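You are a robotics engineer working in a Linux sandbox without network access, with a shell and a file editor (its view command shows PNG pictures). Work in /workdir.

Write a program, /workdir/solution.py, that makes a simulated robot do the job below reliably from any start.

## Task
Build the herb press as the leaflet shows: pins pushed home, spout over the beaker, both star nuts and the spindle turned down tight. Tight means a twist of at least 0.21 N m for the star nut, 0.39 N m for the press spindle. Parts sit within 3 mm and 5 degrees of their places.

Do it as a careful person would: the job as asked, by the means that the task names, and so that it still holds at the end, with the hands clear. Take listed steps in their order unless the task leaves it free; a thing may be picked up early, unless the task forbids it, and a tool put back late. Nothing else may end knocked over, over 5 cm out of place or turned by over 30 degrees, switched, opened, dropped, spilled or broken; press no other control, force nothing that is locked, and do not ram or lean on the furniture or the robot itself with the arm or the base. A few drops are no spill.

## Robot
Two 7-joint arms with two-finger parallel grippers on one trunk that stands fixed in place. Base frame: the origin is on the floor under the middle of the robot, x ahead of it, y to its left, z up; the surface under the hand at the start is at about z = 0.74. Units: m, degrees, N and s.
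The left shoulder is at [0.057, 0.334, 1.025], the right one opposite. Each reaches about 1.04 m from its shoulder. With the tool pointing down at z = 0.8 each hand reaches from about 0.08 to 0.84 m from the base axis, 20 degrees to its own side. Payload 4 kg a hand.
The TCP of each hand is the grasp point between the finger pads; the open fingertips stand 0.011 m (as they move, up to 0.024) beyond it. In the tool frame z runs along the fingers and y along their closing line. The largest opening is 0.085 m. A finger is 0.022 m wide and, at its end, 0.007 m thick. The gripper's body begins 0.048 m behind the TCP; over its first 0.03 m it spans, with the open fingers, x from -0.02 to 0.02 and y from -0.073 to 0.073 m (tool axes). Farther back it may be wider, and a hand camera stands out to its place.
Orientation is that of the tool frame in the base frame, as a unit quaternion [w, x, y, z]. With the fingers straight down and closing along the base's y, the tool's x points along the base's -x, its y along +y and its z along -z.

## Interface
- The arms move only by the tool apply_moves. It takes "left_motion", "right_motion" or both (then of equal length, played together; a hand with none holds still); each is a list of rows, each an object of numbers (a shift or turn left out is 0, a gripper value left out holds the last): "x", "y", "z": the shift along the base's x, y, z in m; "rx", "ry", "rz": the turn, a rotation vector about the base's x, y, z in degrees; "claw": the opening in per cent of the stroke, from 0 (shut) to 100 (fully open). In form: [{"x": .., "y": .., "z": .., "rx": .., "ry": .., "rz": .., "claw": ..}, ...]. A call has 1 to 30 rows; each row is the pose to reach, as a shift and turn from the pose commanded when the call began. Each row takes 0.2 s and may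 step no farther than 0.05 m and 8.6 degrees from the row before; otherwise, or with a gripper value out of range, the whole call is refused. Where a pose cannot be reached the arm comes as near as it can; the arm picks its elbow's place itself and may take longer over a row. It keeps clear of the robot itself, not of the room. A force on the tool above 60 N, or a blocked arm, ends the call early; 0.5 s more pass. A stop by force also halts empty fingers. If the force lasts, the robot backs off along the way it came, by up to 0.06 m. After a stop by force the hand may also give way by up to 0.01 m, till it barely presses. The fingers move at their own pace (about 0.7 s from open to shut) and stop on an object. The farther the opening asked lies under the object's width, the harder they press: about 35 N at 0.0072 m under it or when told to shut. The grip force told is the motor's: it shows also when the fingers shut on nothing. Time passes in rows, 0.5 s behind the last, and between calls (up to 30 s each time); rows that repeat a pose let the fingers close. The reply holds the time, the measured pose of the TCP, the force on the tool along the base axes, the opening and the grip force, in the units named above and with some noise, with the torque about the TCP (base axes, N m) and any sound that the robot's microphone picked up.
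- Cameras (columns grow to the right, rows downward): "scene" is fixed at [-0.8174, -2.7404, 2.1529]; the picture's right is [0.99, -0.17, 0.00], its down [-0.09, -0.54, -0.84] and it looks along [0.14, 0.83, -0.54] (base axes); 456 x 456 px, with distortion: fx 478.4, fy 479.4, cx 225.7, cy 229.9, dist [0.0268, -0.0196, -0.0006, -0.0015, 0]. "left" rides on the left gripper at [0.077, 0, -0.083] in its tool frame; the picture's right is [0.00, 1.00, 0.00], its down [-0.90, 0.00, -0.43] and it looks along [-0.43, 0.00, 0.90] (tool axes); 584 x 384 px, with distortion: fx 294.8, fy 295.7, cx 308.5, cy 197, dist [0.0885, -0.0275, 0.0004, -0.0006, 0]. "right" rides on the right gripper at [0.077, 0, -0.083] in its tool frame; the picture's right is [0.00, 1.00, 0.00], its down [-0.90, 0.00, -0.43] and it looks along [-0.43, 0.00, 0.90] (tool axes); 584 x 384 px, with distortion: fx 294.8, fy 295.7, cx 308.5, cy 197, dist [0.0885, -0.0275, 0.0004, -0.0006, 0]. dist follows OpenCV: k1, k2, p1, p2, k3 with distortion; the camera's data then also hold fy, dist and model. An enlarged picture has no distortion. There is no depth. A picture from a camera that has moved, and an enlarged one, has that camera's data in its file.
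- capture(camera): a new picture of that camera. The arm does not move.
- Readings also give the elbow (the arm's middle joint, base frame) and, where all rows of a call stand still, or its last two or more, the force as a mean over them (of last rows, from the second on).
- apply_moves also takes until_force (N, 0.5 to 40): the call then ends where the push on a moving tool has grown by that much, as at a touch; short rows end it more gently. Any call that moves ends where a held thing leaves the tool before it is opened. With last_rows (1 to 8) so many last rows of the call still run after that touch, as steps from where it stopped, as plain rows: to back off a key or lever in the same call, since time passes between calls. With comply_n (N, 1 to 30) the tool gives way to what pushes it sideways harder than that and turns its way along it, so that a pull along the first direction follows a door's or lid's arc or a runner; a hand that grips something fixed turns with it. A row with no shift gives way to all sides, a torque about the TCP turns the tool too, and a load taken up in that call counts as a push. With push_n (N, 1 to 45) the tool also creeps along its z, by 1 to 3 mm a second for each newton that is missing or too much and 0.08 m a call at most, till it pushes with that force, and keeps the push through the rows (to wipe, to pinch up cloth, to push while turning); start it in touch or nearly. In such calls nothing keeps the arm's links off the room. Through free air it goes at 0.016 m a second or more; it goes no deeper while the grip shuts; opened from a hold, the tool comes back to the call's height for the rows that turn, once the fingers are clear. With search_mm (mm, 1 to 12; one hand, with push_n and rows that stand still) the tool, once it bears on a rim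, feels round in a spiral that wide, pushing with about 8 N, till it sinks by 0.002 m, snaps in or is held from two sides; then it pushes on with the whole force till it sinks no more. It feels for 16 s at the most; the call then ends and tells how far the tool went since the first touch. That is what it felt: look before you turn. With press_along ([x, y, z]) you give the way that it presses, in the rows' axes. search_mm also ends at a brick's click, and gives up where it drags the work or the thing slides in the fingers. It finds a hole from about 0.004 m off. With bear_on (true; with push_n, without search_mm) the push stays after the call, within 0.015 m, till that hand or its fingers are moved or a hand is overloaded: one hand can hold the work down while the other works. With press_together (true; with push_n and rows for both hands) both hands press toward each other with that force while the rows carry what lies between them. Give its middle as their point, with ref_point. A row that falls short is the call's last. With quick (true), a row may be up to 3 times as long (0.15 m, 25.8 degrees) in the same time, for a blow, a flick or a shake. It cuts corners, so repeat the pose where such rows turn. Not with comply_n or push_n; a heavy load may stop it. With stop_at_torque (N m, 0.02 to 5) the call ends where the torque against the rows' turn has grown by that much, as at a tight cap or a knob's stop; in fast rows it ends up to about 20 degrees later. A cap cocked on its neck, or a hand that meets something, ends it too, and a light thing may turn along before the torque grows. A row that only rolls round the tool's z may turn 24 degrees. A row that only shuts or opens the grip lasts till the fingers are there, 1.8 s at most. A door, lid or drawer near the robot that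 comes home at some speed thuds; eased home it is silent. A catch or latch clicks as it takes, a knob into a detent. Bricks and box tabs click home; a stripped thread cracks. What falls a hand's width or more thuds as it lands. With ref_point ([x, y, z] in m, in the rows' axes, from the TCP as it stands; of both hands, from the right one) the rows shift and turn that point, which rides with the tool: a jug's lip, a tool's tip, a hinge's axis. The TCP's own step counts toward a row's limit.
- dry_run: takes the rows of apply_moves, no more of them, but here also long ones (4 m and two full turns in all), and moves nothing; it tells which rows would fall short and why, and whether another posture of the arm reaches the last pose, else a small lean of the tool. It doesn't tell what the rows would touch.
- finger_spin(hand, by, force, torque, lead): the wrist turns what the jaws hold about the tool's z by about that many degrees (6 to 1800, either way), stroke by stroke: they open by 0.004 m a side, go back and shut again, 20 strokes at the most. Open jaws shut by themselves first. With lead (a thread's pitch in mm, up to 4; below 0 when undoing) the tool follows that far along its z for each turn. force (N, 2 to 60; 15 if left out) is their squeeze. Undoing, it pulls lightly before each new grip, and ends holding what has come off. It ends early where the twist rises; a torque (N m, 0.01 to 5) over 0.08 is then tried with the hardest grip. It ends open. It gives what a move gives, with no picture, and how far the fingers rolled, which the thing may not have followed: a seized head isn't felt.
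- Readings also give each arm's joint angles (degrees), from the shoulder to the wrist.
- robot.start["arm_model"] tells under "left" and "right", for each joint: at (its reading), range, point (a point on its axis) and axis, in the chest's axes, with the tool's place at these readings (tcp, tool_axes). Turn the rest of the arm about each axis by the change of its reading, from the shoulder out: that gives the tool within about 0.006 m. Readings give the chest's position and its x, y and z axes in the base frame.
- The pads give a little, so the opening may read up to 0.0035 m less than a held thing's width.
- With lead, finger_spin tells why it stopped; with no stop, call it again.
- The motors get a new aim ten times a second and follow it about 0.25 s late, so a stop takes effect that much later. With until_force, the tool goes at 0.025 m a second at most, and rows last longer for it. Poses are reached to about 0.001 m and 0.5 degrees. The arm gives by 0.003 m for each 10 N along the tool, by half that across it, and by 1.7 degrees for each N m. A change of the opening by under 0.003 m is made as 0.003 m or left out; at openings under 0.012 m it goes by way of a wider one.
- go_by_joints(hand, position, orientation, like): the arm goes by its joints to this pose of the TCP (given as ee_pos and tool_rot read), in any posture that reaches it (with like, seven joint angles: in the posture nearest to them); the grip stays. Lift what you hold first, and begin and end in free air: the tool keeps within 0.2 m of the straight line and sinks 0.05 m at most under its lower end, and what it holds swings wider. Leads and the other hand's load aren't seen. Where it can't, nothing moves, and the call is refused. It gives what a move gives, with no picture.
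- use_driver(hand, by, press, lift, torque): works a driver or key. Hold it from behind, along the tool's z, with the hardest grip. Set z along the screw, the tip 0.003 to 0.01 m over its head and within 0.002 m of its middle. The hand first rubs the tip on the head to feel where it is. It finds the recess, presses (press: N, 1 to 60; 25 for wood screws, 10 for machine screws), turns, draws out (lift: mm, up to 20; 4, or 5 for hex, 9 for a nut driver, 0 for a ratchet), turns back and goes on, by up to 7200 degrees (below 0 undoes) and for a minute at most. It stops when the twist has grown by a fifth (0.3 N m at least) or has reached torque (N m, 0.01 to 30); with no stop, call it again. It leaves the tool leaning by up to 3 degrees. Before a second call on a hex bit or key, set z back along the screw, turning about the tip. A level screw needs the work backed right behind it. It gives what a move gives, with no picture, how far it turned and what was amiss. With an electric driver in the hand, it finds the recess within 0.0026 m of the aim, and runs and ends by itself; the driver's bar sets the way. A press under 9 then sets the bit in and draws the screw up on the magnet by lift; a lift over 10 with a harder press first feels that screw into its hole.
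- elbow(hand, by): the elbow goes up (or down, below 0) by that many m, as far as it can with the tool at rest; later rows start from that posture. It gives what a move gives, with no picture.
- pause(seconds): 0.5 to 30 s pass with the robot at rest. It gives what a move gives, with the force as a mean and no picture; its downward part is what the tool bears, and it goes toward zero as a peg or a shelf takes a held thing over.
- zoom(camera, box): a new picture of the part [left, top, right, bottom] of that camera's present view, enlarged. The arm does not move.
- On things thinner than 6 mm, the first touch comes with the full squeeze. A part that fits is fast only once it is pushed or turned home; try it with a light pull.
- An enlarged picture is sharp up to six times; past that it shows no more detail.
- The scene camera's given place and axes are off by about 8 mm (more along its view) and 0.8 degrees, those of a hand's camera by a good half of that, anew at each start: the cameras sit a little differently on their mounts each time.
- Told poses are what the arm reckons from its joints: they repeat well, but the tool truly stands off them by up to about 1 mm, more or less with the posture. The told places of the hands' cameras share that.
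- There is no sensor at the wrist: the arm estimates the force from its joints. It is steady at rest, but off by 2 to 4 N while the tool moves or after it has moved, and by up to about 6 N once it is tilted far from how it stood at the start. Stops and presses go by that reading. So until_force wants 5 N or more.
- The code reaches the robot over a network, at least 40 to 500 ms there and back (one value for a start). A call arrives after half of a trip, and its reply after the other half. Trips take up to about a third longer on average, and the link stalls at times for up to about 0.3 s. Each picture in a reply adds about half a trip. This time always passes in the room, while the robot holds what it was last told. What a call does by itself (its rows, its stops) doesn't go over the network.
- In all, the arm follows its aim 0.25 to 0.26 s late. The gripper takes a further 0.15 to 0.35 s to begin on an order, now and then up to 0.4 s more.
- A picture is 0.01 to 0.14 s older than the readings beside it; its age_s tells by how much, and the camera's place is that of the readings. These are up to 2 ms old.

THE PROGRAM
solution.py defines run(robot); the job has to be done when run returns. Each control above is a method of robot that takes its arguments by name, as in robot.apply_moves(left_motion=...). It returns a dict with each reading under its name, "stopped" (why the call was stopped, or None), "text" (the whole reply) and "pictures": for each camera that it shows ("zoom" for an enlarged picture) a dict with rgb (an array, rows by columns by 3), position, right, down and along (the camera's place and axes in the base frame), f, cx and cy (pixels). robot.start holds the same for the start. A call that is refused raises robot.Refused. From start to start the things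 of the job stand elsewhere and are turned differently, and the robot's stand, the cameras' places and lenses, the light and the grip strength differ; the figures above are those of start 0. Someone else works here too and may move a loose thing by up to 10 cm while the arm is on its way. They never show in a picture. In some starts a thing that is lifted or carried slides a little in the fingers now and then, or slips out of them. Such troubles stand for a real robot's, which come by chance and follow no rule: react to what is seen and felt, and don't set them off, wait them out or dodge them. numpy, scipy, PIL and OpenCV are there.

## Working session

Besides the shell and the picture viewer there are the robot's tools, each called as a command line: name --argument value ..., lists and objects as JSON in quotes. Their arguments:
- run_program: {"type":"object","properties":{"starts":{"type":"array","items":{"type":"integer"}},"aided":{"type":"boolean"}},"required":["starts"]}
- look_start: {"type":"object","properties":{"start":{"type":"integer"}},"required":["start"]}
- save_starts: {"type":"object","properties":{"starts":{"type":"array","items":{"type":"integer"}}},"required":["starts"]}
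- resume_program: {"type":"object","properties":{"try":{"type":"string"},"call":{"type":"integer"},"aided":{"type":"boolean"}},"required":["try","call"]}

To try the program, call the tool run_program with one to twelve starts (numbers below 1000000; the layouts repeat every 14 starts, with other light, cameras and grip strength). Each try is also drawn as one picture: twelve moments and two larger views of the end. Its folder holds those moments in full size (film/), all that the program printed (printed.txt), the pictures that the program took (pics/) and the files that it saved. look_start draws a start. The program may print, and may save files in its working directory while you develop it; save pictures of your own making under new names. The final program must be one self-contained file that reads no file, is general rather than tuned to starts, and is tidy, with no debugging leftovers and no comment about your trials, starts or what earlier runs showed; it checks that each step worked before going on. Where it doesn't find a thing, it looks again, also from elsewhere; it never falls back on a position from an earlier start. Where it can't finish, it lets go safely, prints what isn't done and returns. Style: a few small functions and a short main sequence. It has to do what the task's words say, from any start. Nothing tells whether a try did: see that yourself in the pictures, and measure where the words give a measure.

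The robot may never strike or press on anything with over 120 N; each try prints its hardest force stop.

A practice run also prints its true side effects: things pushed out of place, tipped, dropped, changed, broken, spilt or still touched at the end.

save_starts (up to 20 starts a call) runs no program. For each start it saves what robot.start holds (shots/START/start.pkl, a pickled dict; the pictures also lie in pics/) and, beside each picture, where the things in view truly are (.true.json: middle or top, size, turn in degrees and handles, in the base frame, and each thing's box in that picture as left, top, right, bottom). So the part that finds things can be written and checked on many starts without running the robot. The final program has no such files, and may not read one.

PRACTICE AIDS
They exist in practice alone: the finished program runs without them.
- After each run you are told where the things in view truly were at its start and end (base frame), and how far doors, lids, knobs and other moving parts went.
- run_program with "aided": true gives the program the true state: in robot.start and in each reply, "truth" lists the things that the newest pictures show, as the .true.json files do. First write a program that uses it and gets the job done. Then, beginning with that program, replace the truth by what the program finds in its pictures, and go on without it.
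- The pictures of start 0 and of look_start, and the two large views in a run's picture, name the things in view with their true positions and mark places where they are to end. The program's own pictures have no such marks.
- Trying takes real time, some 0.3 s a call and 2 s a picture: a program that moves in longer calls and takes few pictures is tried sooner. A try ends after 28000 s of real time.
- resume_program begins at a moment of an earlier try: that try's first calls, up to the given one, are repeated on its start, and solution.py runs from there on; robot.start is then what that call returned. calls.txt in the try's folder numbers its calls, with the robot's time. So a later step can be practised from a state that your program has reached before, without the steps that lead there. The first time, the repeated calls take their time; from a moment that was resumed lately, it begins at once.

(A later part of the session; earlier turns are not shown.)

```bash
cd /workdir && cat src/g_plan.py src/h_job.py
```

```text
Plan = namedtuple("Plan", "cost arm part grip grasp target")
BACK_OFF, LIFT, HOVER, GAP = 70, 45, 12, 12
PULLS = ((0, 0), (0.06, 0), (0.12, 0), (0.2, 0), (0, 0.08), (0.06, 0.15), (-0.08, 0))


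@lru_cache(None)
def hand_skin(opening):
    """Points on the fingers, and on the rest of the hand."""
    solids = gripper(round(min(opening, 85)))
    return np.vstack([s.skin(0.005) for s in solids[:8]]), np.vstack([s.skin(0.009) for s in solids[8:]])


def room(pose, opening, things, load=np.zeros((0, 3))):
    """How far a hand at this pose, with its load, stays from the things; its body wants 3 mm more."""
    fingers, body = (apply(pose, points) for points in hand_skin(opening))
    tips = np.vstack([fingers, apply(pose, load)])
    if min(tips[:, 2].min(), body[:, 2].min() - 0.003) < TABLE + 0.0012:
        return -1
    low, high = np.minimum(tips.min(axis=0), body.min(axis=0)) - 0.02, np.maximum(tips.max(axis=0), body.max(axis=0)) + 0.02
    near = [t for t in things if np.linalg.norm(t.centre - np.clip(t.centre, low, high)) < t.radius]
    return min([0.017] + [min(t.distance(tips), t.distance(body) - 0.003) for t in near])


@lru_cache(None)
def grasps(kind, skews):
    """The ways to hold a part: each grip with the tool's pose on the part, and a cost for holding it less deep."""
    ways = [(grip, frame(turn=grip.turn) @ yawed(bearing) @ posed(grip.point, (skew, lean, 0)) @ yawed(flip) @ DOWN
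             @ along_z(grip.depth - less - fingertip(grip.width)), grip.cost + 0.2 * less + abs(skew))
            for grip in GRIPS[kind] for bearing, flip, less, skew in product(grip.bearings, (0, 180), (0, 2, 4), skews)
            for lean in sorted({s * lean for s in SIDES for lean in grip.leans}) if less < grip.depth]
    grips, poses, costs = zip(*ways)
    return grips, np.array(poses), np.array(costs)


def effort(arm, poses, grasp_poses, raised):
    """The cost of each grasp on a part at each pose, if the hand must also get away from there, with and without it."""
    at = poses[:, None] @ grasp_poses
    tilt, costs = 180 - tilt_of(at), np.full(at.shape[:2], np.inf)
    i, j = np.nonzero(tilt < 67)
    strains = [arm.strain(p) for p in (at[i, j], raised[i] @ grasp_poses[j], at[i, j] @ along_z(-BACK_OFF))]
    costs[i, j] = np.max(strains, axis=0) + (tilt[i, j] / 20) ** 2
    return costs


def repeats(arm, poses):
    """How often the arm has already tried to grip at about each of these tool poses."""
    return sum((np.abs(poses - tried) * [1, 1, 1, 15]).max(axis=(1, 2)) < 0.35 for tried in arm.tried)


def choose(arms, part, targets, entry, things, skews=(0,)):
    """The easiest way to take the part and bring it to one of the target poses, or None."""
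    grips, poses, costs = grasps(part.kind, skews)
    targets, others, known = np.reshape(targets, (-1, 4, 4)), [t for t in things if t is not part], {}

    def crowding(pose, grasp, width, lifted):
        key = (np.round(pose @ grasp, 3) + 0.0).tobytes(), width
        if key not in known:
            around = [*others, Thing(part.kind, pose)]
            checks = [(pose @ grasp @ along_z(-back), width + GAP, around) for back in (0, 20, 45)]
            least = np.inf
            for check in checks + [(pose @ grasp, width, others), (lifted @ grasp, width, others)]:
                least = min(least, room(*check)) if least > 0.001 else 0
            known[key] = 3 * max(0, 1 - least / 0.008) if least > 0.001 else np.inf
        return known[key]

    def feasible():
        """Plans without a collision at either end, the cheapest first."""
        waiting = []
        for index in np.argsort(totals, axis=None)[:np.isfinite(totals).sum()]:
            a, t, g = np.unravel_index(index, totals.shape)
            while waiting and waiting[0].cost <= totals[a, t, g]:
                yield waiting.pop(0)
            total = totals[a, t, g] + crowding(part.pose, poses[g], grips[g].width, lifted)
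            if total < np.inf:
                total += crowding(targets[t], poses[g], grips[g].width, entries[t])
            if total < np.inf:
                insort(waiting, Plan(total, arms[a], part, grips[g], poses[g], targets[t]), key=lambda plan: plan.cost)
        yield from waiting

    def has_route(plan):
        ends = [plan.arm.state_for(pose @ plan.grasp) for pose in (lifted, plan.target @ along_z(entry))]
        load = apply(inverse(part.pose @ plan.grasp), part.skin())
        return route(plan.arm, *ends, plan.grip.width, others, load) is not None

    lifted, entries = along_z(LIFT) @ part.pose, targets @ along_z(entry)
    totals = np.array([costs + effort(arm, part.pose[None], poses, lifted[None]) + effort(arm, targets, poses, entries)
                       + 4 * repeats(arm, part.pose @ poses) for arm in arms])
    return next(filter(has_route, islice(feasible(), 25)), None)


def route(arm, start, goal, opening, things, load=np.zeros((0, 3)), lowest=0):
    """Three states by which the hand, with its load, gets to the goal clear of the things and within reach."""
    known = {}

    def gap(state):
        return room(tool_pose(state), opening, things, load)

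    def free(a, b, margin):
        key = a.tobytes(), b.tobytes()
        if key not in known:
            states = between(a, b, 0.015)
            known[key] = (np.isfinite(arm.strain(np.array([tool_pose(s) for s in states]), 0.06)).all()
                          and all(gap(s) > margin for s in states[::4] + states))
        return known[key]

    def via(state, height, pull):
        return np.r_[state[0] - pull[0], state[1] + arm.side * pull[1], max(state[2], height), state[3:]]

    leaving, arriving = (min(gap(state) - 0.0025, 0.015) for state in (start, goal))
    heights = np.arange(max(lowest, min(start[2], goal[2])), 1.15, 0.03)
    ways = [np.array([start, via(start, height, out), via(goal, height, back), goal])
            for height, out, back in product(heights, PULLS, PULLS)]
    ways.sort(key=lambda way: np.linalg.norm(np.diff(way[:, :3], axis=0), axis=1).sum())
    return next((way[1:] for way in ways
                 if free(*way[2:], arriving) and free(*way[:2], leaving) and free(*way[1:3], 0.015)), None)


def free_spots(part, things, base):
    """Poses beside the base at which the part, lying as it does, has room all round."""
    skin, others = part.skin(0.012), [thing for thing in things if thing is not part]
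    to_origin = frame(part.centre * [-1, -1, 0])
    moves = [yawed(yaw, base.place * [1, 1, 0] + [x, y, 0]) @ to_origin
             for x, y, yaw in product(np.arange(-0.19, 0.1, 0.05), np.arange(-0.48, 0.5, 0.06), range(0, 360, 30))]
    return np.array([move @ part.pose for move in moves if all(t.distance(apply(move, skin), 0.03) > 0.025 for t in others)])


def choose_detour(arm, part, targets, entry, scene, later):
    """A plan that lays the part down where it can be taken well when things stand as they will later, or None."""
    _, poses, costs = grasps(part.kind, (0,))
    spots, others = free_spots(part, scene.things + later, scene.base), [thing for thing in later if thing is not part]
    totals = (effort(arm, spots, poses, along_z(LIFT) @ spots) + costs
              + effort(arm, targets, poses, targets @ along_z(entry)).min(axis=0)).min(axis=1)
    good = (spot for spot in spots[np.argsort(totals)[:30]] if choose([arm], Thing(part.kind, spot), targets, entry, others))
    return choose([arm], part, list(islice(good, 8)), 0, scene.things, (0, 5, -5, 10, -10, 15, -15))


def cheapest(plans):
    return min(filter(None, plans), key=lambda plan: plan.cost, default=None)


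class Job:
    """The two arms at work: one takes and fits a part while the other watches the press from the side."""

    def __init__(self, robot):
        self.arms, self.scene = [Arm(robot, "left", 1), Arm(robot, "right", -1)], Scene()
        self.calibrated = False

    def other(self, arm):
        return self.arms[arm is self.arms[0]]

    def bring(self, arm, goal, opening=None):
        """Take the hand, with what it holds, to a state by a free way."""
        things = [*self.scene.without(arm.load), self.other(arm).hand]
        load = apply(inverse(arm.pose), arm.load.skin()) if arm.load else np.zeros((0, 3))
        way = route(arm, arm.state, goal, round(max(arm.opening, opening or 0)), things, load, 0 if arm.load else 0.92)
        if way is None:
            raise Failed(f"there is no free way for the {arm.name} hand")
        arm.travel(way[0], step=0.012)
        arm.cruise(way[1], opening)
        arm.travel(way[2], step=0.012)

    def park(self, arm):
        """Bring the hand to the side of the press, out of the other's way and with the press in view."""
        point = self.scene.base.place + 0.11 * UP
        goal = arm.facing(point, 0.47, 290 - arm.side * bearing_of(point - arm.shoulder), 25, -70 * arm.side, 35)
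        if np.abs(goal - arm.state)[:3].max() > 0.015:
            self.bring(arm, goal, 85)
            arm.settle_elbow()

    def retire(self, arm):
        """Bring the hand high up on its own side; if no way is known, it first goes straight up as far as it can."""
        home = np.array([0.45, 0.42 * arm.side, 1.1, 0, 0, 180 * arm.side])
        try:
            self.bring(arm, home, 85)
        except Failed:
            with suppress(Failed):
                arm.travel(np.r_[arm.state[:2], 1.1, arm.state[3:]], step=0.012)
            arm.cruise(home, 85)
        arm.settle_elbow()

    def survey(self, shift):
        """Go over the table with both cameras and find the base. Returns the pictures."""
        pictures = []
        for arm in sorted(self.arms, key=lambda arm: arm.side * arm.state[1], reverse=True):
            self.retire(arm)
        for arm in self.arms:
            for x, y in ((0.47, 0.1), (0.68, 0.1), (0.68, 0.42), (0.47, 0.4)):
                arm.cruise(np.array([x - shift, arm.side * (y + shift), 1.1, 0, -25, 180 * arm.side]))
                pictures.append(arm.look(screens=[self.other(arm).hand]))
        self.scene.base.pose = Levels(pictures, 0.005).likely_poses("base", STANDING)[0]
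        if self.scene.fit_press(pictures, [], reach=0.01)[self.scene.base] < SEEN / 2:
            raise Failed("the base is not seen")
        for arm in self.arms:
            arm.middle = self.scene.base.place[1]
        return pictures

    def calibrate(self, pictures):
        """Learn how the cameras sit on the hands, from views of the base with the hands turned this way and that."""
        point = self.scene.base.place + [-0.03, 0, 0.02]
        for arm in self.arms:
            home, views = arm.state, []
            for roll, lean in ((70, 25), (180, 35), (180, 15), (280, 25)):
                arm.cruise(arm.facing(point, 0.36, roll, lean))
                views.append(arm.look(point, 0.28, [self.other(arm).hand]))
            arm.cruise(home)
            views += [picture for picture in pictures if picture.arm is arm]
            for reach in (0.012, 0.004, 0.002):
                share = self.scene.fit_press(views, [Play(views, (5, 5, 5, 0.7, 0.7, 0.7))], reach=reach)[self.scene.base]
            if share < SEEN:
                raise Failed("the base is not seen")
            arm.mount = inverse(views[0].tool) @ views[0].pose
        self.calibrated = True

    def take_stock(self, shift):
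        """Find out afresh where everything is, from viewpoints shifted by so much."""
        pictures = self.survey(shift)
        if not self.calibrated:
            self.calibrate(pictures)
        self.scene.search(pictures)

    def confirm(self, arm, part):
        """Look at a loose part and bring its pose up to date."""
        picture = arm.look(part.centre, min(np.ptp(part.skin(), axis=0).max() + 0.06, 0.2), [self.other(arm).hand])
        if self.scene.locate(part, [picture]) < SEEN:
            raise Failed(f"the {part.kind} is not where it was")

    def observe(self, arm, part, spread, axes=None):
        """Look at the part and the press with both cameras; the part may be off by the spread."""
        point, watcher = part.place + 0.01 * UP, self.other(arm)
        own, side = arm.look(point, 0.17, [watcher.hand]), watcher.look(point, 0.2, [arm.hand])
        plays = [Play([part], spread, axes), Play([side], (1, 1, 1, 0.15, 0.15, 0.15)),
                 Play([own, part] if arm.load else [own], (0.6, 0.6, 0.6, 0.12, 0.12, 0.12), arm.pose)]
        shares = self.scene.fit_press([own, side], plays, [part] * (part not in self.scene.seats), 0.004)
        if min(shares[part], max(shares[thing] for thing in self.scene.seats)) < SEEN - 0.1:
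            raise Failed(f"the {part.kind} or the press is not where it should be")
        error = own.tool @ arm.mount @ inverse(own.pose)
        for thing in shares:
            thing.pose = error @ thing.pose
        if arm.load:
            arm.grasp = inverse(part.pose) @ arm.pose

    def take(self, plan, lift=LIFT / 1000 * UP):
        arm, part, grip = plan.arm, plan.part, plan.grip
        arm.tried.append(part.pose @ plan.grasp)
        self.park(self.other(arm))
        self.bring(arm, arm.state_for(part.pose @ plan.grasp @ along_z(-BACK_OFF)), grip.width + GAP)
        for back in (30, 0):
            self.confirm(arm, part)
            if arm.feel(part.pose @ plan.grasp @ along_z(-back), 0.004, 10):
                raise Failed(f"the hand met something on its way to the {part.kind}")
        arm.grip(grip.squeeze)
        if not -3.5 < arm.opening - grip.width < 4.5:
            raise Failed(f"the fingers missed the {part.kind}")
        self.confirm(arm, part)
        arm.hold(part)
        if arm.feel(frame(lift) @ arm.pose, 0.005, 15):
            raise Failed(f"the {part.kind} does not come free")

    def let_go(self, arm):
        arm.load = None
        arm.grip(arm.opening + GAP)
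        arm.feel(arm.pose @ along_z(-20), 0.005, 12)
        arm.travel(tool_state(arm.pose @ along_z(20 - BACK_OFF), arm.state[5]), step=0.01)

    def lay_down(self, arm, target):
        self.bring(arm, arm.state_for(along_z(LIFT) @ target @ arm.grasp))
        arm.feel(along_z(-4) @ target @ arm.grasp)
        if arm.load.place[2] > target[2, 3] + 0.02:
            arm.press(-UP, 8, search_mm=3)
        self.let_go(arm)

    def align(self, arm, step, spin):
        """Bring the load in front of its seat, by sight. Returns the seat."""
        for height in (step.entry + HOVER, step.entry, step.entry, step.entry):
            self.observe(arm, arm.load, (3, 0.3, 3, 0.5, 5, 0.5), arm.pose)
            target = self.scene.seat(step) @ spin
            miss = inverse(target) @ arm.load.pose
            arm.travel(tool_state(target @ along_z(step.entry) @ arm.grasp, arm.state[5]), step=0.004, turn=3)
            if height == step.entry and np.hypot(*miss[:2, 3]) < 0.0012 and tilt_of(miss) < 1.2:
                break
        return target

    def insert(self, arm, step, target):
        """Feel the load into its seat. Returns whether it got there."""
        def height():
            return apply(inverse(target), arm.load.place)[2] * 1000

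        arm.feel(target @ along_z(-4) @ arm.grasp)
        if height() > (35 if step.kind == "pin" else 3):
            arm.press(-target[:3, 2], 8, search_mm=3)
        before = 36
        while step.kind == "pin" and height() < before - 1:
            before = height()
            arm.press(-target[:3, 2], 16)
        return abs(height()) < 3

    def relocate(self, part, step, later):
        """Lay a part down anew, so that it can be taken for its step when things stand as they will later."""
        plan = cheapest(choose_detour(arm, part, *self.scene.task(step), self.scene, later) for arm in self.arms)
        if plan:
            self.take(plan)
            self.lay_down(plan.arm, plan.target)
            self.confirm(plan.arm, part)

    def prepare(self):
        """Go through the steps in thought, and move now what could not be taken once the press has risen."""
        later = list(self.scene.things)
        if missing := NEEDED - Counter(thing.kind for thing in later):
            raise Failed("not seen: " + ", ".join(missing))
        for step in STEPS:
            parts = [part for part in self.scene.of_kind(step.kind) if part in later]
            plan = cheapest(choose(self.arms, part, *self.scene.task(step), later) for part in parts)
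            if not plan and step.kind not in SLOTS:
                self.relocate(parts[0], step, later)
            later[later.index(plan.part if plan else parts[0])] = Thing(step.kind, self.scene.seat(step))

    def plan(self, step):
        """The best way to bring a part for this step to its seat; a part that lies badly is laid down anew first."""
        parts = [part for part in self.scene.of_kind(step.kind) if part not in self.scene.seats]
        if not parts:
            raise Failed(f"no loose {step.kind} is seen")
        for last_try in (False, True):
            if plan := cheapest(choose(self.arms, part, *self.scene.task(step), self.scene.things) for part in parts):
                return plan
            if not last_try:
                self.relocate(parts[0], step, self.scene.things)
        raise Failed(f"no hand can take the {step.kind} as it lies")

    def mount(self, step):
        """Take the part for a step, put it into its seat and see that it sits there."""
        plan = self.plan(step)
        arm, part, spin = plan.arm, plan.part, inverse(self.scene.seat(step)) @ plan.target
        off = apply(inverse(plan.target), part.place)
        if np.hypot(*off[:2]) < 0.012 and -0.02 < off[2] < step.entry / 1000:
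            self.take(plan, plan.target[:3, 2] * (step.entry / 1000 - off[2]))
        else:
            self.take(plan)
        self.bring(arm, arm.state_for(plan.target @ along_z(step.entry + HOVER) @ arm.grasp))
        for _ in range(4):
            target = self.align(arm, step, spin)
            if self.insert(arm, step, target):
                break
            arm.feel(target @ along_z(step.entry) @ arm.grasp, 0.004, 15)
        else:
            raise Failed(f"the {step.kind} does not go into its seat")
        self.let_go(arm)
        self.observe(arm, part, (2, 2, 2, 2, 2, 5))
        miss = inverse(self.scene.seat(step)) @ part.pose
        if np.linalg.norm(miss[:3, 3]) > 0.003 or tilt_of(miss) > 5:
            raise Failed(f"the {step.kind} does not sit in its seat")
        self.scene.seats[part] = inverse(self.scene.base.pose) @ part.pose
        self.scene.built.append(part)

    def clear(self):
        """After trouble: put back what a hand holds, open the fingers and draw the hands back."""
        for arm in self.arms:
            with suppress(Failed):
                if arm.load:
                    self.lay_down(arm, arm.origin)
            with suppress(Failed):
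                if arm.load:
                    arm.feel(frame((TABLE - arm.load.skin()[:, 2].min()) * UP) @ arm.pose, 0.004)
                if arm.load or room(arm.pose, round(arm.opening), self.scene.things) < 0.01:
                    self.let_go(arm)
```

```bash
cd /workdir && cat src/i_turn.py dev_log.py find.py phantom.py devlib.py sf.py lg.sh par.sh; ls runs scenes
```

```text
class Turning:
    """A hand that turns a nut or the spindle down, stroke by stroke, leaning no more than its reach asks."""

    def __init__(self, arm, part, lean):
        self.arm, self.part, self.lean, self.drive = arm, part, lean, DRIVES[part.kind]
        self.heading = bearing_of(part.place - arm.shoulder)
        self.end = self.heading + (150 if self.drive.lift else 180) * arm.side - self.drive.stroke / 2

    def pose(self, yaw, lift=0):
        """The tool's pose at this yaw; where the fingers grip the part, their lean goes round with it."""
        drive, heading = self.drive, self.heading if self.drive.lift else yaw - 180
        return (yawed(heading, self.part.place + (drive.height + lift) / 1000 * UP) @ frame(turn=(0, -self.lean, 0))
                @ yawed(yaw - heading) @ DOWN @ along_z(drive.depth - fingertip(drive.squeeze or 29)))

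    def states(self, first, last, step=8, lift=0):
        yaws = np.linspace(first, last, int(abs(last - first) / step) + 2)
        return [tool_state(self.pose(yaw, lift), yaw) for yaw in yaws]

    def cost(self):
        poses = [self.pose(self.end + turn, lift) for turn in range(0, self.drive.stroke, 15) for lift in (0, 40)]
        return self.arm.strain(np.array(poses)).max() + (self.lean / 12) ** 2

    def start(self):
        latest = self.end + self.drive.stroke + 5
        return latest - (latest - yaw_of(self.part.pose) - self.drive.phase) % self.drive.period

    def wring(self):
        """Turn on in small steps. Returns whether the twist grows as at a tight thread."""
        arm, opening, twists = self.arm, self.arm.opening, [0, 0]
        for _ in range(14):
            yaw = arm.state[5] - 1.2
            arm.go(*[tool_state(self.pose(yaw), yaw)] * 3)
            twists.append(arm.moment[2])
            if np.mean(twists[-3:]) > self.drive.twist or (arm.opening > opening + 1.5 and not self.drive.lift):
                return True
        return False

    def stroke(self, floor):
        """One stroke, slow near the floor of the thread. Returns whether the part is tight."""
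        arm, part, drive, tight = self.arm, self.part, self.drive, False
        if not drive.lift:
            arm.grip(drive.squeeze)
        while not tight and (yaw := arm.state[5]) > self.end + 2:
            step = 2 if part.place[2] < floor + 0.002 else 7
            states = self.states(yaw, max(yaw - 18 * step, self.end), step)[1:]
            if arm.go(*states, turn=8.5, stop_at_torque=drive.stop) or arm.moment[2] > drive.stop:
                tight = self.wring()
            part.pose = frame(-drive.pitch / 1000 * UP * (yaw - arm.state[5]) / 360) @ part.pose
        part.pose = yawed(arm.state[5] + drive.slack - drive.phase, np.r_[part.place[:2], max(part.place[2], floor)])
        return tight

    def free(self):
        """Take the fingers off the part."""
        yaw = self.arm.state[5] + (self.drive.slack or 3)
        self.arm.travel(*self.states(self.arm.state[5], yaw)[1:])
        self.arm.grip(self.drive.opening)
        self.arm.travel(tool_state(self.pose(yaw, self.drive.lift), yaw), step=0.012)

    def engage(self):
        """Roll back for a new stroke and set the fingers on the part."""
        self.arm.travel(*self.states(self.arm.state[5], self.start(), 7, self.drive.lift)[1:])
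        if self.arm.feel(self.pose(self.start()), 0.005, 10):
            raise Failed(f"the fingers do not get round the {self.part.kind}")


def tighten(job, step):
    scene, part = job.scene, job.scene.built[-1]
    turning = min((Turning(arm, part, lean) for arm in job.arms for lean in (0, 6, 12, 18, 25)), key=Turning.cost)
    arm, drive = turning.arm, turning.drive
    job.park(job.other(arm))
    job.bring(arm, tool_state(turning.pose(turning.start(), 40), turning.start()), drive.opening)
    job.observe(arm, part, (1, 1, 1, 1, 1, 5))
    floor = scene.seat(step)[2, 3] - step.thread / 1000
    for _ in range(int((step.thread / drive.pitch + 3) * 360 / (drive.stroke - drive.slack))):
        turning.engage()
        tight = turning.stroke(floor)
        scene.seats[part] = inverse(scene.base.pose) @ part.pose
        turning.free()
        if tight:
            break
    arm.travel(tool_state(turning.pose(arm.state[5], 40), arm.state[5]), step=0.01)
    job.observe(arm, part, (1, 1, 4, 1, 1, 5))
    scene.seats[part] = inverse(scene.base.pose) @ part.pose
    if not tight or part.place[2] > floor + 0.002:
        raise Failed(f"the {part.kind} is not turned down tight")


def persist(job, action, *arguments):
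    """Try an action; after trouble, clear the hands, look over the table again and try anew. Returns whether it worked."""
    for attempt, shift in enumerate((0, 0.02, -0.02, 0.04, 0, -0.04, 0.02)):
        try:
            if attempt or not job.calibrated:
                job.take_stock(shift)
            action(job, *arguments)
            return True
        except (Failed, job.arms[0].robot.Refused) as trouble:
            print(f"Trouble: {trouble}.")
            job.clear()
    return False


def run(robot):
    job = Job(robot)
    persist(job, Job.prepare)
    for number, step in enumerate(STEPS):
        if not (persist(job, Job.mount, step) and (not step.thread or persist(job, tighten, step))):
            print("Not done:", ", ".join(left.kind for left in STEPS[number:]))
            break
    else:
        print("The press is built; the nuts and the spindle are tight.")
    for arm in job.arms:
        with suppress(Failed):
            job.park(arm)


# ---- development only: saves every picture and fit, logs calls
import pickle as _pickle, time as _time, traceback as _tb
np.set_printoptions(precision=2, suppress=True, linewidth=200)
_S = dict(n=0, t=0, calls=0, fits=0, truth=None, el=[9, -9])
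_KIND={'steel upright':'upright','locking pin':'pin','small beaker':'beaker','juice pan':'pan','perforated basket':'basket','pressure plate':'plate','press crossbar':'crossbar','star nut':'nut','press spindle':'spindle','drilled rest':'rest','herb press base':'base','pin cradle':'cradle','leaflet':'leaflet'}
def _log(*a): print('[c%d t%d p%d]' % (_S['calls'], _S['t'], _S['n'] - 1), *a)
class _Robot:
    def __init__(s, r): s.r = r; s.start = r.start; s.Refused = r.Refused
    def __getattr__(s, n):
        def f(**k):
            _S['calls'] += 1
            try: o = getattr(s.r, n)(**k)
            except s.r.Refused as e: _log('REFUSED', n, str(e)[:150]); raise
            _S['t'] = o.get('time', _S['t']); _S['last'] = o
            if n != 'zoom': _S['joints'] = [o.get(h + '_joint angles') for h in ('left', 'right')]
            opts = {a: b for a, b in k.items() if 'motion' not in a and a != 'press_along'}
            if o.get('stopped') and not ('until_force' in k and 'as much as was asked' in o['stopped']): _log('stop', opts, str(o['stopped'])[:20 if 'as much as was asked' in o['stopped'] else 250])
            elif 'search_mm' in k: _log('search', [l for l in o['text'].split('\n') if not l.startswith(('left_', 'right_', 'time', 'chest'))])
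            for key in o:
                if 'sound' in key and o[key]: _log('SOUND', o[key])
            if 'back' in o['text'].split('time:')[0]: _log('TEXT', o['text'].split('time:')[0][:300])
            if 'left_elbow' in o:
                _S['el'] = [min(_S['el'][0], o['left_elbow'][1], -o['right_elbow'][1]), max(_S['el'][1], o['left_elbow'][1], -o['right_elbow'][1])]
                for h in ('left', 'right'):
                    j = o[h + '_joint angles']
                    if h + '_motion' in k and (abs(j[6]) > 173 or abs(j[4]) > 150 or not 5 < j[5] < 115 or j[3] > 143.5): _log('JOINTS', h, j)
            return o
        return f
_look = Arm.look
def _saved_look(self, *a, **k):
    p = _look(self, *a, **k); o = _S['last']
    d = dict(o['pictures']['zoom']); d.update(tool=self.pose, mount=self.mount, hand=self.name, width=self.opening / 1000,
        screens=[(t.pose, round(t.solids[0].pose[1, 3] * 2000 - 7)) for t in p.screens], truth=o.get('truth'))
    p.number = _S['n']; _pickle.dump(d, open(f"p{_S['n']:03d}.pkl", 'wb')); _S['n'] += 1
    return p
Arm.look = _saved_look
_fit = fit
def fit(things, pictures, plays, others, *reach):
    before = [(t.kind, t.pose) for t in things]; pb = [p.pose for p in pictures]
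    out = _fit(things, pictures, plays, others, *reach); _S['shares'] = dict(zip(things, out))
    if len(pictures) < 3:
        ix = {m: ('t', things.index(m)) if m in things else ('p', pictures.index(m)) for pl in plays for m in pl.axes}
        _pickle.dump(dict(before=before, after=[(t.kind, t.pose) for t in things], others=[(t.kind, t.pose) for t in others], shares=out, reach=reach,
            plays=[(pl.spread, [(ix[m], ax) for m, ax in pl.axes.items()]) for pl in plays],
            pics=[(p.number, b, p.pose) for p, b in zip(pictures, pb)]), open(f"f{pictures[0].number:03d}.pkl", 'wb'))
    return out
def _d(a, b): m = inverse(a) @ b; return np.r_[m[:3, 3] * 1000, turn_of(m)].round(1)
def _wrap(cls, name, after):
    old = getattr(cls, name)
    def new(self, *a, **k):
        pre = [x.pose for x in a if isinstance(x, Thing)]; t0 = _time.process_time()
        try: out = old(self, *a, **k)
        except Failed as e: _log('FAILED in', name, ':', e, {t.kind: round(float(s), 2) for t, s in _S.get('shares', {}).items()} if name in ('observe', 'confirm') else ''); raise
        after(self, out, pre, _time.process_time() - t0, *a); return out
    setattr(cls, name, new)
_wrap(Job, 'confirm', lambda j, o, pre, dt, arm, part: _log(' confirm %.2f' % _S['shares'][part], _d(pre[0], part.pose), 'w%.1f' % arm.opening))
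_wrap(Job, 'observe', lambda j, o, pre, dt, arm, part, *a: _log(' observe %.2f base %.2f' % (_S['shares'][part], _S['shares'][j.scene.base]), _d(pre[0], part.pose), 'base', j.scene.base.place[:2] * 1000, round(yaw_of(j.scene.base.pose), 2)))
_wrap(Job, 'plan', lambda j, o, pre, dt, step: _log('PLAN', step.kind, o.arm.name, 'w', o.grip.width, o.part.place[:2] * 1000, o.arm.state_for(o.part.pose @ o.grasp)[3:].round(), o.arm.state_for(o.target @ o.grasp)[3:].round(), 'cost %.1f cpu %.1f' % (o.cost, dt)))
_wrap(Job, 'insert', lambda j, o, pre, dt, arm, step, target: _log(' insert', o, _d(target, arm.load.pose), 'F', arm.force))
_wrap(Job, 'mount', lambda j, o, pre, dt, step: _log('SEATED', step.kind, _d(j.scene.base.pose @ step.seat, j.scene.built[-1].pose), 'cpu %.0f' % dt))
_wrap(Job, 'calibrate', lambda j, o, pre, dt, *a: _log('mounts', [np.r_[a.mount[:3, 3] * 1000, turn_of(a.mount)] for a in j.arms], _S['shares'].values()))
_wrap(Scene, 'search', lambda s, o, pre, dt, *a: _log('found %.0fs' % dt, ' '.join('%s(%d,%d)' % (t.kind, *(t.place[:2] * 1000)) for t in s.things if t not in s.built)))
_wrap(Turning, 'wring', lambda t, o, pre, dt: _log(' wring', o, 'yaw %.0f M %.2f w %.1f' % (t.arm.state[5], t.arm.moment[2], t.arm.opening)))
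_wrap(Turning, 'stroke', lambda t, o, pre, dt, floor: o and _log('TIGHT', t.part.kind, t.arm.name, 'lean', t.lean, 'over floor %.1f' % ((t.part.place[2] - floor) * 1000)))
_wrap(Job, 'relocate', lambda j, o, pre, dt, part, *a: _log('RELOCATED', part.kind, pre[0][:2, 3] * 1000, '->', part.place[:2] * 1000, 'cpu %.0f' % dt))
_go = Arm.go
def _logged_go(self, *a, **k):
    load = self.load
    try: return _go(self, *a, **k)
    except Failed as e:
        if load and not self.load: _log('SLIP', load.kind, 'at', (load.place * 1000).round(), 'from', (self.origin[:3, 3] * 1000).round(), 'w %.1f' % self.opening, 't since lift %.0f' % (_S['t'] - _S.get('lift', 0)))
        raise
Arm.go = _logged_go
_wrap(Arm, 'hold', lambda a, o, pre, dt, part: _S.update(lift=_S['t']))
_run = run
def run(robot):
    try: _run(_Robot(robot))
    except Exception: _log(_tb.format_exc()[-500:])
    _log('END elbows', _S['el'], 'cpu %.0f' % _time.process_time())
"""dev: offline finder on the first 16 pictures of runs; compares with scenes/"""
exec(open('/workdir/devlib.py').read())
np.set_printoptions(precision=1)
for run in sys.argv[1:]:
    P=[pic(f'/workdir/runs/{run}/p{k:03d}.pkl') for k in range(16)]; sv=P[:8]; cal=[P[8:12],P[12:16]]
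    T=[Thing(k,p) for k,p in ld('/workdir/scenes/%d.pkl'%(int(run.split('start')[1])%14))]; S=Scene(); t0=time.time()
    S.base.pose=Levels(sv,.005).likely_poses('base',STANDING)[0]; s0=S.fit_press(sv,[],reach=.01)[S.base]
    for k in (0,1):
        v=cal[k]+sv[4*k:4*k+4]
        for reach in (.012,.004,.002): sh=S.fit_press(v,[Play(v,(5,5,5,.7,.7,.7))],reach=reach)[S.base]
    S.search(sv); print(run,'%.0fs'%(time.time()-t0),len(S.things),'base %.2f'%s0,end=' ')
    for t in S.things:
        d=min([(np.linalg.norm(t.centre-o.centre),abs(tilt_of(t.pose)-tilt_of(o.pose))) for o in T if o.kind==t.kind] or [(1,0)])
        s=fit([t],sv,[Play([t],[0]*6)],S.without(t),[0])[0]
        if s<.72 or d[0]>.002 or d[1]>1: print('%s[%.0f %.0f %.2f]'%(t.kind[:4],d[0]*1000,d[1],s),end=' ')
    print(flush=True)
"""dev: shares of true things and of the best phantoms"""
exec(open('/workdir/devlib.py').read())
np.set_printoptions(precision=2)
def setup(run):
    P=[pic(f'/workdir/runs/{run}/p{k:03d}.pkl') for k in range(16)]; sv=P[:8]; cal=[P[8:12],P[12:16]]
    T=[Thing(k,p) for k,p in ld('/workdir/scenes/%d.pkl'%(int(run.split('start')[1])%14))]; S=Scene(); S.base.pose=T[0].pose; S.fit_press(sv,[],reach=.01)
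    for k in (0,1):
        v=cal[k]+sv[4*k:4*k+4]
        for reach in (.012,.004,.002): S.fit_press(v,[Play(v,(5,5,5,.7,.7,.7))],reach=reach)
    S.things+=T[1:]; return S,sv
if __name__=='__main__':
  for run in sys.argv[1:]:
    S,sv=setup(run); print(run,'true',' '.join('%s %.2f'%(t.kind[:4],S.locate(t,sv)) for t in S.things[1:]),flush=True)
    lv=Levels(sv,.002,S.base.place+[.04,0,0]); out=[]
    for kind in GRIPS:
        t0=time.time(); best=(0,)
        for n,(pose,others) in enumerate(S.candidates(kind,lv)):
            t=Thing(kind,pose)
            if not t.overlaps(others):
                s=S.locate(t,sv,.0032,SPINS.get(kind,[0])[:3])
                if s>best[0] and not t.overlaps(others): best=(s,n,*(t.centre*1000).round().astype(int).tolist())
        print('   %s %.2f%s %.0fs'%(kind[:4],best[0],best[1:],time.time()-t0),flush=True)
import pickle,glob,sys,time,re
from PIL import Image
for f in sorted(glob.glob('/workdir/src/*.py')): exec(compile(open(f).read(),f,'exec'))
from types import SimpleNamespace as NS
np.set_printoptions(precision=4,suppress=True,linewidth=170)
def overlay(pic,things,scale=1,others=()):
    im=cv2.resize(pic.rgb,None,fx=scale,fy=scale,interpolation=cv2.INTER_CUBIC)
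    for t in things:
        o=Outline(t,pic,[x for x in (*things,*others) if x is not t])
        for u,v in ((o.pixels()+.5)*scale-.5): cv2.circle(im,(int(round(u*16)),int(round(v*16))),10,(255,0,255),-1,cv2.LINE_AA,4)
    return im
def sheet(ims,out,cols=3):
    h=max(i.shape[0] for i in ims);w=max(i.shape[1] for i in ims)
    o=np.zeros((h*((len(ims)+cols-1)//cols),w*cols,3),np.uint8)
    for k,i in enumerate(ims): o[h*(k//cols):h*(k//cols)+i.shape[0],w*(k%cols):w*(k%cols)+i.shape[1]]=i
    Image.fromarray(o).save(out)
def ld(f): return pickle.load(open(f,'rb'))
def pic(f):
    d=ld(f); p=Picture(d,NS(pose=d['tool'],mount=d['mount'],name=d['hand']),[Thing('hand',P,gripper(w)) for P,w in d['screens']]); p.truth=d.get('truth'); p.d=d; return p
def pics(run): return [pic(f) for f in sorted(glob.glob(f'/workdir/runs/{run}/p[0-9]*.pkl'))]
KIND={'steel upright':'upright','locking pin':'pin','small beaker':'beaker','juice pan':'pan','perforated basket':'basket','pressure plate':'plate','press crossbar':'crossbar','star nut':'nut','press spindle':'spindle','drilled rest':'rest','herb press base':'base','pin cradle':'cradle','leaflet':'leaflet'}
def true_pose(t):
    k=KIND[t['name']]; x,y,z=t['centre']; P=yawed(t['yaw']+90,(x,y,TABLE))
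    if k=='base': return P@frame((.0325,0,0))
    if k=='pan': return P@frame((.0165,0,0))
    if k=='upright': return P@frame((0,0,.008))
    if k=='pin': return P@frame((-.006,0,.0173),(0,-90,0))
    if k=='spindle' and t['tilt']>45: return P@frame((0,0,.0105),(0,-85,0))@frame((0,0,-.0445))
    return P
def truths(ts):
    out=[]
    for t in ts:
        k=KIND[t['name']]; P=true_pose(t)
        if not any(o.kind==k and np.linalg.norm(o.place-P[:3,3])<.02 for o in out): out.append(Thing(k,P))
    return out
def loadfit(run,n):
    f=ld(f'/workdir/runs/{run}/f{n:03d}.pkl'); P=[pic(f'/workdir/runs/{run}/p{k:03d}.pkl') for k,_,_ in f['pics']]
    return f,P
def showfit(run,n,scale=1):
    f,P=loadfit(run,n); T=[Thing(k,p) for k,p in f['after']]; O=[Thing(k,p) for k,p in f['others']]
    for p,(_,b,a) in zip(P,f['pics']): p.pose=a
    return [overlay(p,T,scale,O) for p in P]
def refit(run,n,**kw):
    f,P=loadfit(run,n); T=[Thing(k,p) for k,p in f['before']]; O=[Thing(k,p) for k,p in f['others']]
    for p,(_,b,a) in zip(P,f['pics']): p.pose=b
    plays=[]
    for spread,members in f['plays']:
        pl=Play([],[0]*6); pl.spread=spread; pl.axes={(T if w=='t' else P)[i]:ax for (w,i),ax in members}; plays.append(pl)
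    return T,P,plays,O,f
def shapefit(kind,make,x0,cases,rounds=4,prior=1.0,reach=.001,show=True):
    """cases: list of (T,P,plays,O); joint Gauss-Newton over the shape's parameters and all plays"""
    x=np.array(x0,float)
    def put(x):
        S=make(*x)
        for T,*_ in cases:
            for t in T:
                if t.kind==kind: t.solids=S; t.body=[s for s in S if not s.mark]
    for r in range(rounds):
        put(x); N=np.eye(len(x))/prior**2; b=(np.array(x0)-x)/prior**2; sh=[]
        for T,P,plays,O in cases:
            s=fit(T,P,plays,O,[reach]*len(T)) ; A=[];R=[];W=[]
            for t in T:
                if t.kind==kind: sh.append(s[T.index(t)])
                for p in P:
                    oth=[o for o in (*T,*O) if o is not t]; o=Outline(t,p,oth)
                    if not len(o.points): continue
                    o.match(0); J=np.zeros((len(o.points),len(x)))
                    if t.kind==kind:
                        for k in range(len(x)):
                            o2=Outline(Thing(kind,t.pose,make(*(x+1e-3*np.eye(len(x))[k]))),p,oth)
                            if len(o2.points)==len(o.points): J[:,k]=((o2.pixels()-o.pixels())*o.normals).sum(1)/1e-3
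                    places=apply(t.pose,o.points); local=apply(inverse(p.pose),places)
                    pull=np.c_[o.normals,-(o.normals*local[:,:2]).sum(1)/local[:,2]]; pull=(pull*p.f/local[:,2:])@p.pose[:3,:3].T
                    A.append(np.hstack([J]+[q.lever(t,places,pull)-q.lever(p,places,pull) for q in plays])); R.append(o.misses()); W.append(o.weight/(1+(o.misses()/1.5)**2)**2/2.25)
            A,R,W=np.vstack(A),np.hstack(R),np.hstack(W); H=(A.T*W)@A; g=(A.T*W)@R; n=len(x); C=inverse(H[n:,n:]+np.eye(len(H)-n))
            N+=H[:n,:n]-H[:n,n:]@C@H[n:,:n]; b+=g[:n]-H[:n,n:]@C@g[n:]
        x=x+np.linalg.solve(N,b)
        if show: print(x.round(2),np.round(sh,2))
    put(x); return x
exec(open('/workdir/devlib.py').read())
import os
run=[d for d in sorted(os.listdir('/workdir/runs')) if d.startswith(sys.argv[1])][0]
a=sys.argv[2:]; sc=1
if a[0]=='-s': sc=float(a[1]); a=a[2:]
ims=[]
for n in map(int,a):
    ims+=showfit(run,n,sc) if os.path.exists(f'/workdir/runs/{run}/f{n:03d}.pkl') else [cv2.resize(ld(f'/workdir/runs/{run}/p{n:03d}.pkl')['rgb'],None,fx=sc,fy=sc)]
sheet(ims,'/workdir/v/a.png',2 if len(ims)<=4 and sc>=1 else 3 if len(ims)<=6 else 4)
#!/bin/bash
# lg.sh RUNPREFIX [pattern]: troubles in the logs
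for d in runs/$1*/; do echo "== $d"; grep -E "${2:-Trouble|SLIP|RELOC|Not done|Error|JOINTS|search|SOUND|TEXT|REFUSED|stop \{\}|insert False|wring|TIGHT|END}" $d/printed.txt | sed -e 's/; the commanded pose.*//' | cut -c1-${3:-150} | awk '{k=$0; sub(/^\[[^]]*\]/,"",k); if (seen[k]++<1) print}'; done
#!/bin/bash
# dev: par.sh script args... : runs the args split over two processes
s=$1; shift; a=(); b=(); i=0; for x in "$@"; do if ((i%2)); then b+=($x); else a+=($x); fi; i=$((i+1)); done
export OMP_NUM_THREADS=1 OPENBLAS_NUM_THREADS=1
python3 $s "${a[@]}" > /tmp/o1.txt 2>&1 & python3 $s "${b[@]}" > /tmp/o2.txt 2>&1; wait; cat /tmp/o1.txt /tmp/o2.txt
runs:
002_start5
003_start0
004_start0
005_start0
006_start5
007_start0
007_start3
008_start0
009_start0
010_start0
011_start0
012_start0
013_start0
014_start0
015_start0
016_start0
017_start0
018_start0
019_start0
020_start0
021_start18
021_start25
022_start18
023_start0
024_start0
024_start1
024_start3
024_start5
025_start0
026_start1
027_start1
028_start30
028_start32
028_start34
028_start35
028_start36
028_start37
028_start38
028_start39
028_start40
028_start41
029_start42
029_start45
029_start52
029_start55
030_start55
031_start55

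scenes:
0.pkl
1.pkl
10.pkl
11.pkl
12.pkl
13.pkl
2.pkl
3.pkl
4.pkl
5.pkl
6.pkl
7.pkl
8.pkl
9.pkl
```

```bash
cd /workdir && cat dry.py && ./lg.sh 029_start55 "." 170 | head -120
```

```text
"""dev: kinematic dry run of the whole job on saved scenes; checks reach, winding and collisions of every state"""
exec(open('/workdir/devlib.py').read())
import os
np.set_printoptions(precision=2)
V=int(os.environ.get('V',0))
class FR:
    Refused=KeyError
    def __init__(s,st): s.start=st
def make(layout,things=None):
    job=Job(FR(ld(f'/workdir/shots/{layout}/start.pkl'))); L=things or ld(f'/workdir/scenes/{layout}.pkl')
    job.scene.base.pose=L[0][1]; job.scene.things+=[Thing(k,p) for k,p in L[1:]]
    for a in job.arms:
        a.middle=L[0][1][1,3]; a.job=job; a.state=np.array([.47,.4*a.side,1.1,0,-25,180*a.side]); a.opening=85; put(a,a.state)
    job.bad=set(); job.what=''; return job
def put(a,s):
    a.state=np.array(s); a.pose=tool_pose(s); a.hand=Thing('hand',a.pose,gripper(round(a.opening))); a.joints=a.posture(a.pose)[0]
    if a.load: a.load.pose=a.pose@inverse(a.grasp)
def go(a,*goals,step=.04,turn=8,opening=None,**o):
    job=a.job
    if opening is not None:
        a.opening=min(opening,85)
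        if opening<a.__dict__.get('width',0): a.opening=a.width
    for s in [s for p,q in zip((a.state,*goals),goals) for s in between(p,q,max(step,.01),8)]:
        old=a.joints; put(a,s); q=a.joints
        if np.abs(q-old).max()>45: job.bad.add(job.what+' JUMP')
        if not np.isfinite(a.strain(a.pose,.07)): job.bad.add(job.what+' STRAIN')
        if room(a.pose,round(a.opening),[job.other(a).hand])<.01: job.bad.add(job.what+' HANDS')
        if not a.__dict__.get('turning') and room(a.pose,round(a.opening),[t for t in job.scene.things if t is not a.load and t is not a.__dict__.get('aim')])<0: job.bad.add(job.what+' HIT')
    if 'stop_at_torque' in o:
        a.n=a.__dict__.get('n',0)+1
        if a.n%5==0: return 'torque'
Arm.go=go; Arm.settle_elbow=lambda a,most=0:None; Arm.press=lambda *a,**k:None
Job.confirm=lambda *a:None; Job.observe=lambda *a,**k:None
_take=Job.take
def take(job,plan,*a):
    plan.arm.width=plan.grip.width; plan.arm.aim=plan.part; arm=plan.arm
    q=[arm.state_for(p@plan.grasp) for p in (plan.part.pose,plan.target)]; tilt=max(np.hypot(*s[3:5]) for s in q)
    if V or plan.cost>12 or job.what.startswith('prep'): print('   %-14s %-8s %-5s w%d cost %.1f'%(job.what,plan.part.kind,arm.name,plan.grip.width,plan.cost),(plan.part.place[:2]*1000).round(),q[0][3:].round(),arm.posture(tool_pose(q[0]))[0][3:].round(),'->',(plan.target[:2,3]*1000).round(),q[1][3:].round(),arm.posture(tool_pose(q[1]))[0][3:].round(),flush=True)
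    _take(job,plan,*a)
Job.take=take
def insert(job,arm,step,target): arm.go(tool_state(target@arm.grasp,arm.state[5])); return True
Job.insert=insert
_lay=Job.lay_down
def lay(job,arm,target): _lay(job,arm,along_z(4)@target)
Job.lay_down=lay
def wring(t): t.part.pose=frame(-STEPS[len(t.arm.job.scene.built)-1].thread/1000*UP)@t.part.pose; t.arm.job.lean=(t.arm.name,t.lean,round(t.cost(),1)); return True
Turning.wring=wring
def dry(job,name):
    t0=time.time(); print(name,flush=True)
    try:
        job.what='prep'; job.prepare(); t1=time.time()
        for k,step in enumerate(STEPS):
            job.what='%d%s'%(k,step.kind); job.mount(step)
            if step.thread:
                job.what+=' turn'
                for a in job.arms: a.aim=job.scene.built[-1]; a.width=29*(step.kind=='nut')
                tighten(job,step)
                if V or job.lean[2]>6: print('   ',job.what,job.lean)
        for a in job.arms: job.park(a)
        print('   ok %.0f+%.0fs'%(t1-t0,time.time()-t1),sorted(job.bad),flush=True); return True
    except Failed as e: print('   FAILED',job.what,e,sorted(job.bad),'%.0fs'%(time.time()-t0),flush=True)
if __name__=='__main__':
    for s in sys.argv[1:]: dry(make(int(s)),'layout '+s)
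== runs/029_start55/
[c102 t145 p15] mounts [array([ 74.49,  -0.54, -87.4 , -19.87, -19.54,  88.44]), array([ 76.32,   2.83, -90.12, -20.15, -19.77,  88.2 ])] dict_values([np.float64(0.890778
[c102 t145 p15] found 38s base(697,49) leaflet(963,-37) rest(737,330) cradle(567,-300) pan(717,-216) basket(720,-361) crossbar(829,307) upright(737,359) upright(737,415) 
[c113 t192 p16]  confirm 0.82 [ 0.1 -1.5  0.   0.   0.   0.1] w46.4
[c116 t196 p17]  confirm 0.87 [-0.1 -0.1  0.   0.   0.  -0. ] w46.4
[c120 t203 p18]  confirm 0.89 [-0.3 -0.8  0.   0.   0.  -0.1] w34.8
[c122 t208 p18] stop {} stopped in row 10 (left hand): the held thing left the tool
[c122 t208 p18] SLIP crossbar at [793. 305. 891.] from [829. 305. 740.] w 0.0 t since lift 6
[c122 t208 p18] FAILED in relocate : the crossbar has slipped out of the fingers 
Trouble: the crossbar has slipped out of the fingers.
[c167 t271 p26] found 19s base(697,49) leaflet(964,-38) rest(738,330) cradle(567,-300) pan(717,-216) basket(720,-362) upright(738,360) upright(738,414) plate(482,20) pin(
[c167 t271 p26] RELOCATED crossbar [802.74 306.34] -> [802.74 306.34] cpu 3
[c167 t271 p26] RELOCATED nut [471.92 295.78] -> [471.92 295.78] cpu 7
[c167 t271 p26] PLAN upright left w 8 [738.09 360.2 ] [  0. -12. 181.] [ -0. -12. 180.] cost 6.3 cpu 0.6
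[c178 t317 p27]  confirm 0.76 [-0.   0.   0.   0.   0.   0.1] w19.6
[c181 t321 p28]  confirm 0.79 [-0.6 -0.1  0.   0.   0.  -1.8] w19.6
[c185 t326 p29]  confirm 0.90 [-0.4  0.2  0.   0.   0.  -3.5] w7.6
[c193 t336 p31]  observe 0.88 base 0.89 [ 0.7 -0.6  0.4 -0.2 -0.4  1.4] base [697.59  49.8 ] -0.09
[c198 t340 p33]  observe 0.88 base 0.87 [ 0.1 -0.3  1.9 -0.1  0.1  1.1] base [697.57  50.25] 0.12
[c201 t348 p33]  insert True [ 0.9 -0.6  2.5 -0.  -0.1  0. ] F [-0.3 -0.3 -2.3]
[c208 t355 p35]  observe 0.90 base 0.88 [-0.4  1.  -1.1  0.3  0.1  0.4] base [697.64  50.07] 0.03
[c208 t355 p35] SEATED upright [ 0.3  0.6  1.6  0.2 -0.1  0.5] cpu 2
[c208 t355 p35] PLAN upright left w 20 [738.27 414.72] [ -1. -12. 177.] [ -0. -12. 180.] cost 6.0 cpu 0.2
[c213 t361 p36]  confirm 0.79 [-0.4  0.6  0.   0.   0.   2.6] w32.0
[c216 t365 p37]  confirm 0.88 [-0.4 -0.2  0.   0.   0.   0. ] w32.0
[c220 t371 p38]  confirm 0.84 [-0.9  0.8  0.   0.   0.  -1. ] w20.0
[c229 t384 p40] FAILED in observe : the upright or the press is not where it should be {'base': 0.85, 'upright': 0.31}
[c229 t384 p40] FAILED in mount : the upright or the press is not where it should be 
Trouble: the upright or the press is not where it should be.
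[c280 t462 p48] found 28s base(697,49) leaflet(964,-38) rest(736,330) cradle(567,-300) pan(718,-217) basket(720,-362) plate(482,20) pin(565,-271) pin(565,-271) beaker(483
[c280 t462 p48] RELOCATED upright [866.9  -52.57] -> [866.9  -52.57] cpu 3
[c280 t462 p48] FAILED in plan : no hand can take the upright as it lies 
[c280 t462 p48] FAILED in mount : no hand can take the upright as it lies 
Trouble: no hand can take the upright as it lies.
[c318 t545 p56] found 22s base(697,49) leaflet(963,-38) rest(736,330) cradle(567,-300) pan(717,-216) basket(720,-361) plate(482,20) pin(565,-271) pin(565,-271) beaker(482
[c318 t545 p56] RELOCATED upright [570.06 126.01] -> [570.06 126.01] cpu 1
[c354 t615 p64] found 32s base(697,49) leaflet(965,-37) rest(737,330) cradle(567,-299) pan(717,-216) basket(720,-361) plate(482,20) pin(565,-270) pin(566,-270) beaker(483
[c354 t615 p64] RELOCATED upright [869.04 -10.6 ] -> [869.04 -10.6 ] cpu 4
[c394 t698 p72] found 31s base(698,49) leaflet(964,-38) rest(736,330) cradle(567,-300) pan(717,-217) basket(720,-362) plate(482,19) pin(565,-271) pin(565,-271) beaker(483
[c394 t698 p72] RELOCATED upright [ 854.06 -219.04] -> [ 854.06 -219.04] cpu 3
[c432 t778 p80] found 19s base(697,49) leaflet(963,-37) rest(736,330) cradle(567,-299) pan(717,-216) basket(720,-361) plate(482,20) pin(565,-271) pin(565,-271) beaker(483
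[c432 t778 p80] PLAN upright right w 12 [566.02 134.74] [  45.   -2. -269.] [ 45.   0. -90.] cost 19.1 cpu 0.3
[c445 t818 p81]  confirm 0.50 [-0.6  0.  -0.5 -0.  -0.   5.9] w24.4
[c448 t822 p82] FAILED in confirm : the upright is not where it was {'upright': 0.26}
[c448 t822 p82] FAILED in mount : the upright is not where it was 
Trouble: the upright is not where it was.
[c495 t892 p90] found 27s base(697,49) leaflet(964,-38) rest(736,330) cradle(567,-300) pan(717,-216) basket(720,-362) plate(482,20) pin(565,-271) pin(565,-271) beaker(483
[c506 t937 p91]  confirm 0.62 [-1.2 -1.1  2.2  3.8  0.  -3.3] w24.0
[c509 t942 p92]  confirm 0.61 [ 1.6 -0.1  0.7 -0.  -0.2 -2.8] w24.0
[c511 t946 p92] FAILED in relocate : the fingers missed the upright 
[c511 t946 p92] FAILED in plan : the fingers missed the upright 
[c511 t946 p92] FAILED in mount : the fingers missed the upright 
Trouble: the fingers missed the upright.
Not done: upright, pin, pin, beaker, pan, basket, plate, crossbar, nut, nut, spindle
[c524 t968 p92] END elbows [0.166, 0.517] cpu 283
```

```bash
cd /workdir && ls runs/029_start55 | head -20; ls runs/029_start55/film; nproc; free -g
```

```text
calls.txt
f016.pkl
f017.pkl
f018.pkl
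f027.pkl
f028.pkl
f029.pkl
f030.pkl
f032.pkl
f034.pkl
f036.pkl
f037.pkl
f038.pkl
f039.pkl
f081.pkl
f082.pkl
f091.pkl
f092.pkl
film
film.png
00_0s.png
01_25s.png
02_61s.png
03_84s.png
04_122s.png
05_176s.png
06_249s.png
07_338s.png
08_493s.png
09_647s.png
10_853s.png
11_969s.png
2
               total        used        free      shared  buff/cache   available
Mem:               3           0           3           0           0           3
Swap:              0           0           0
```

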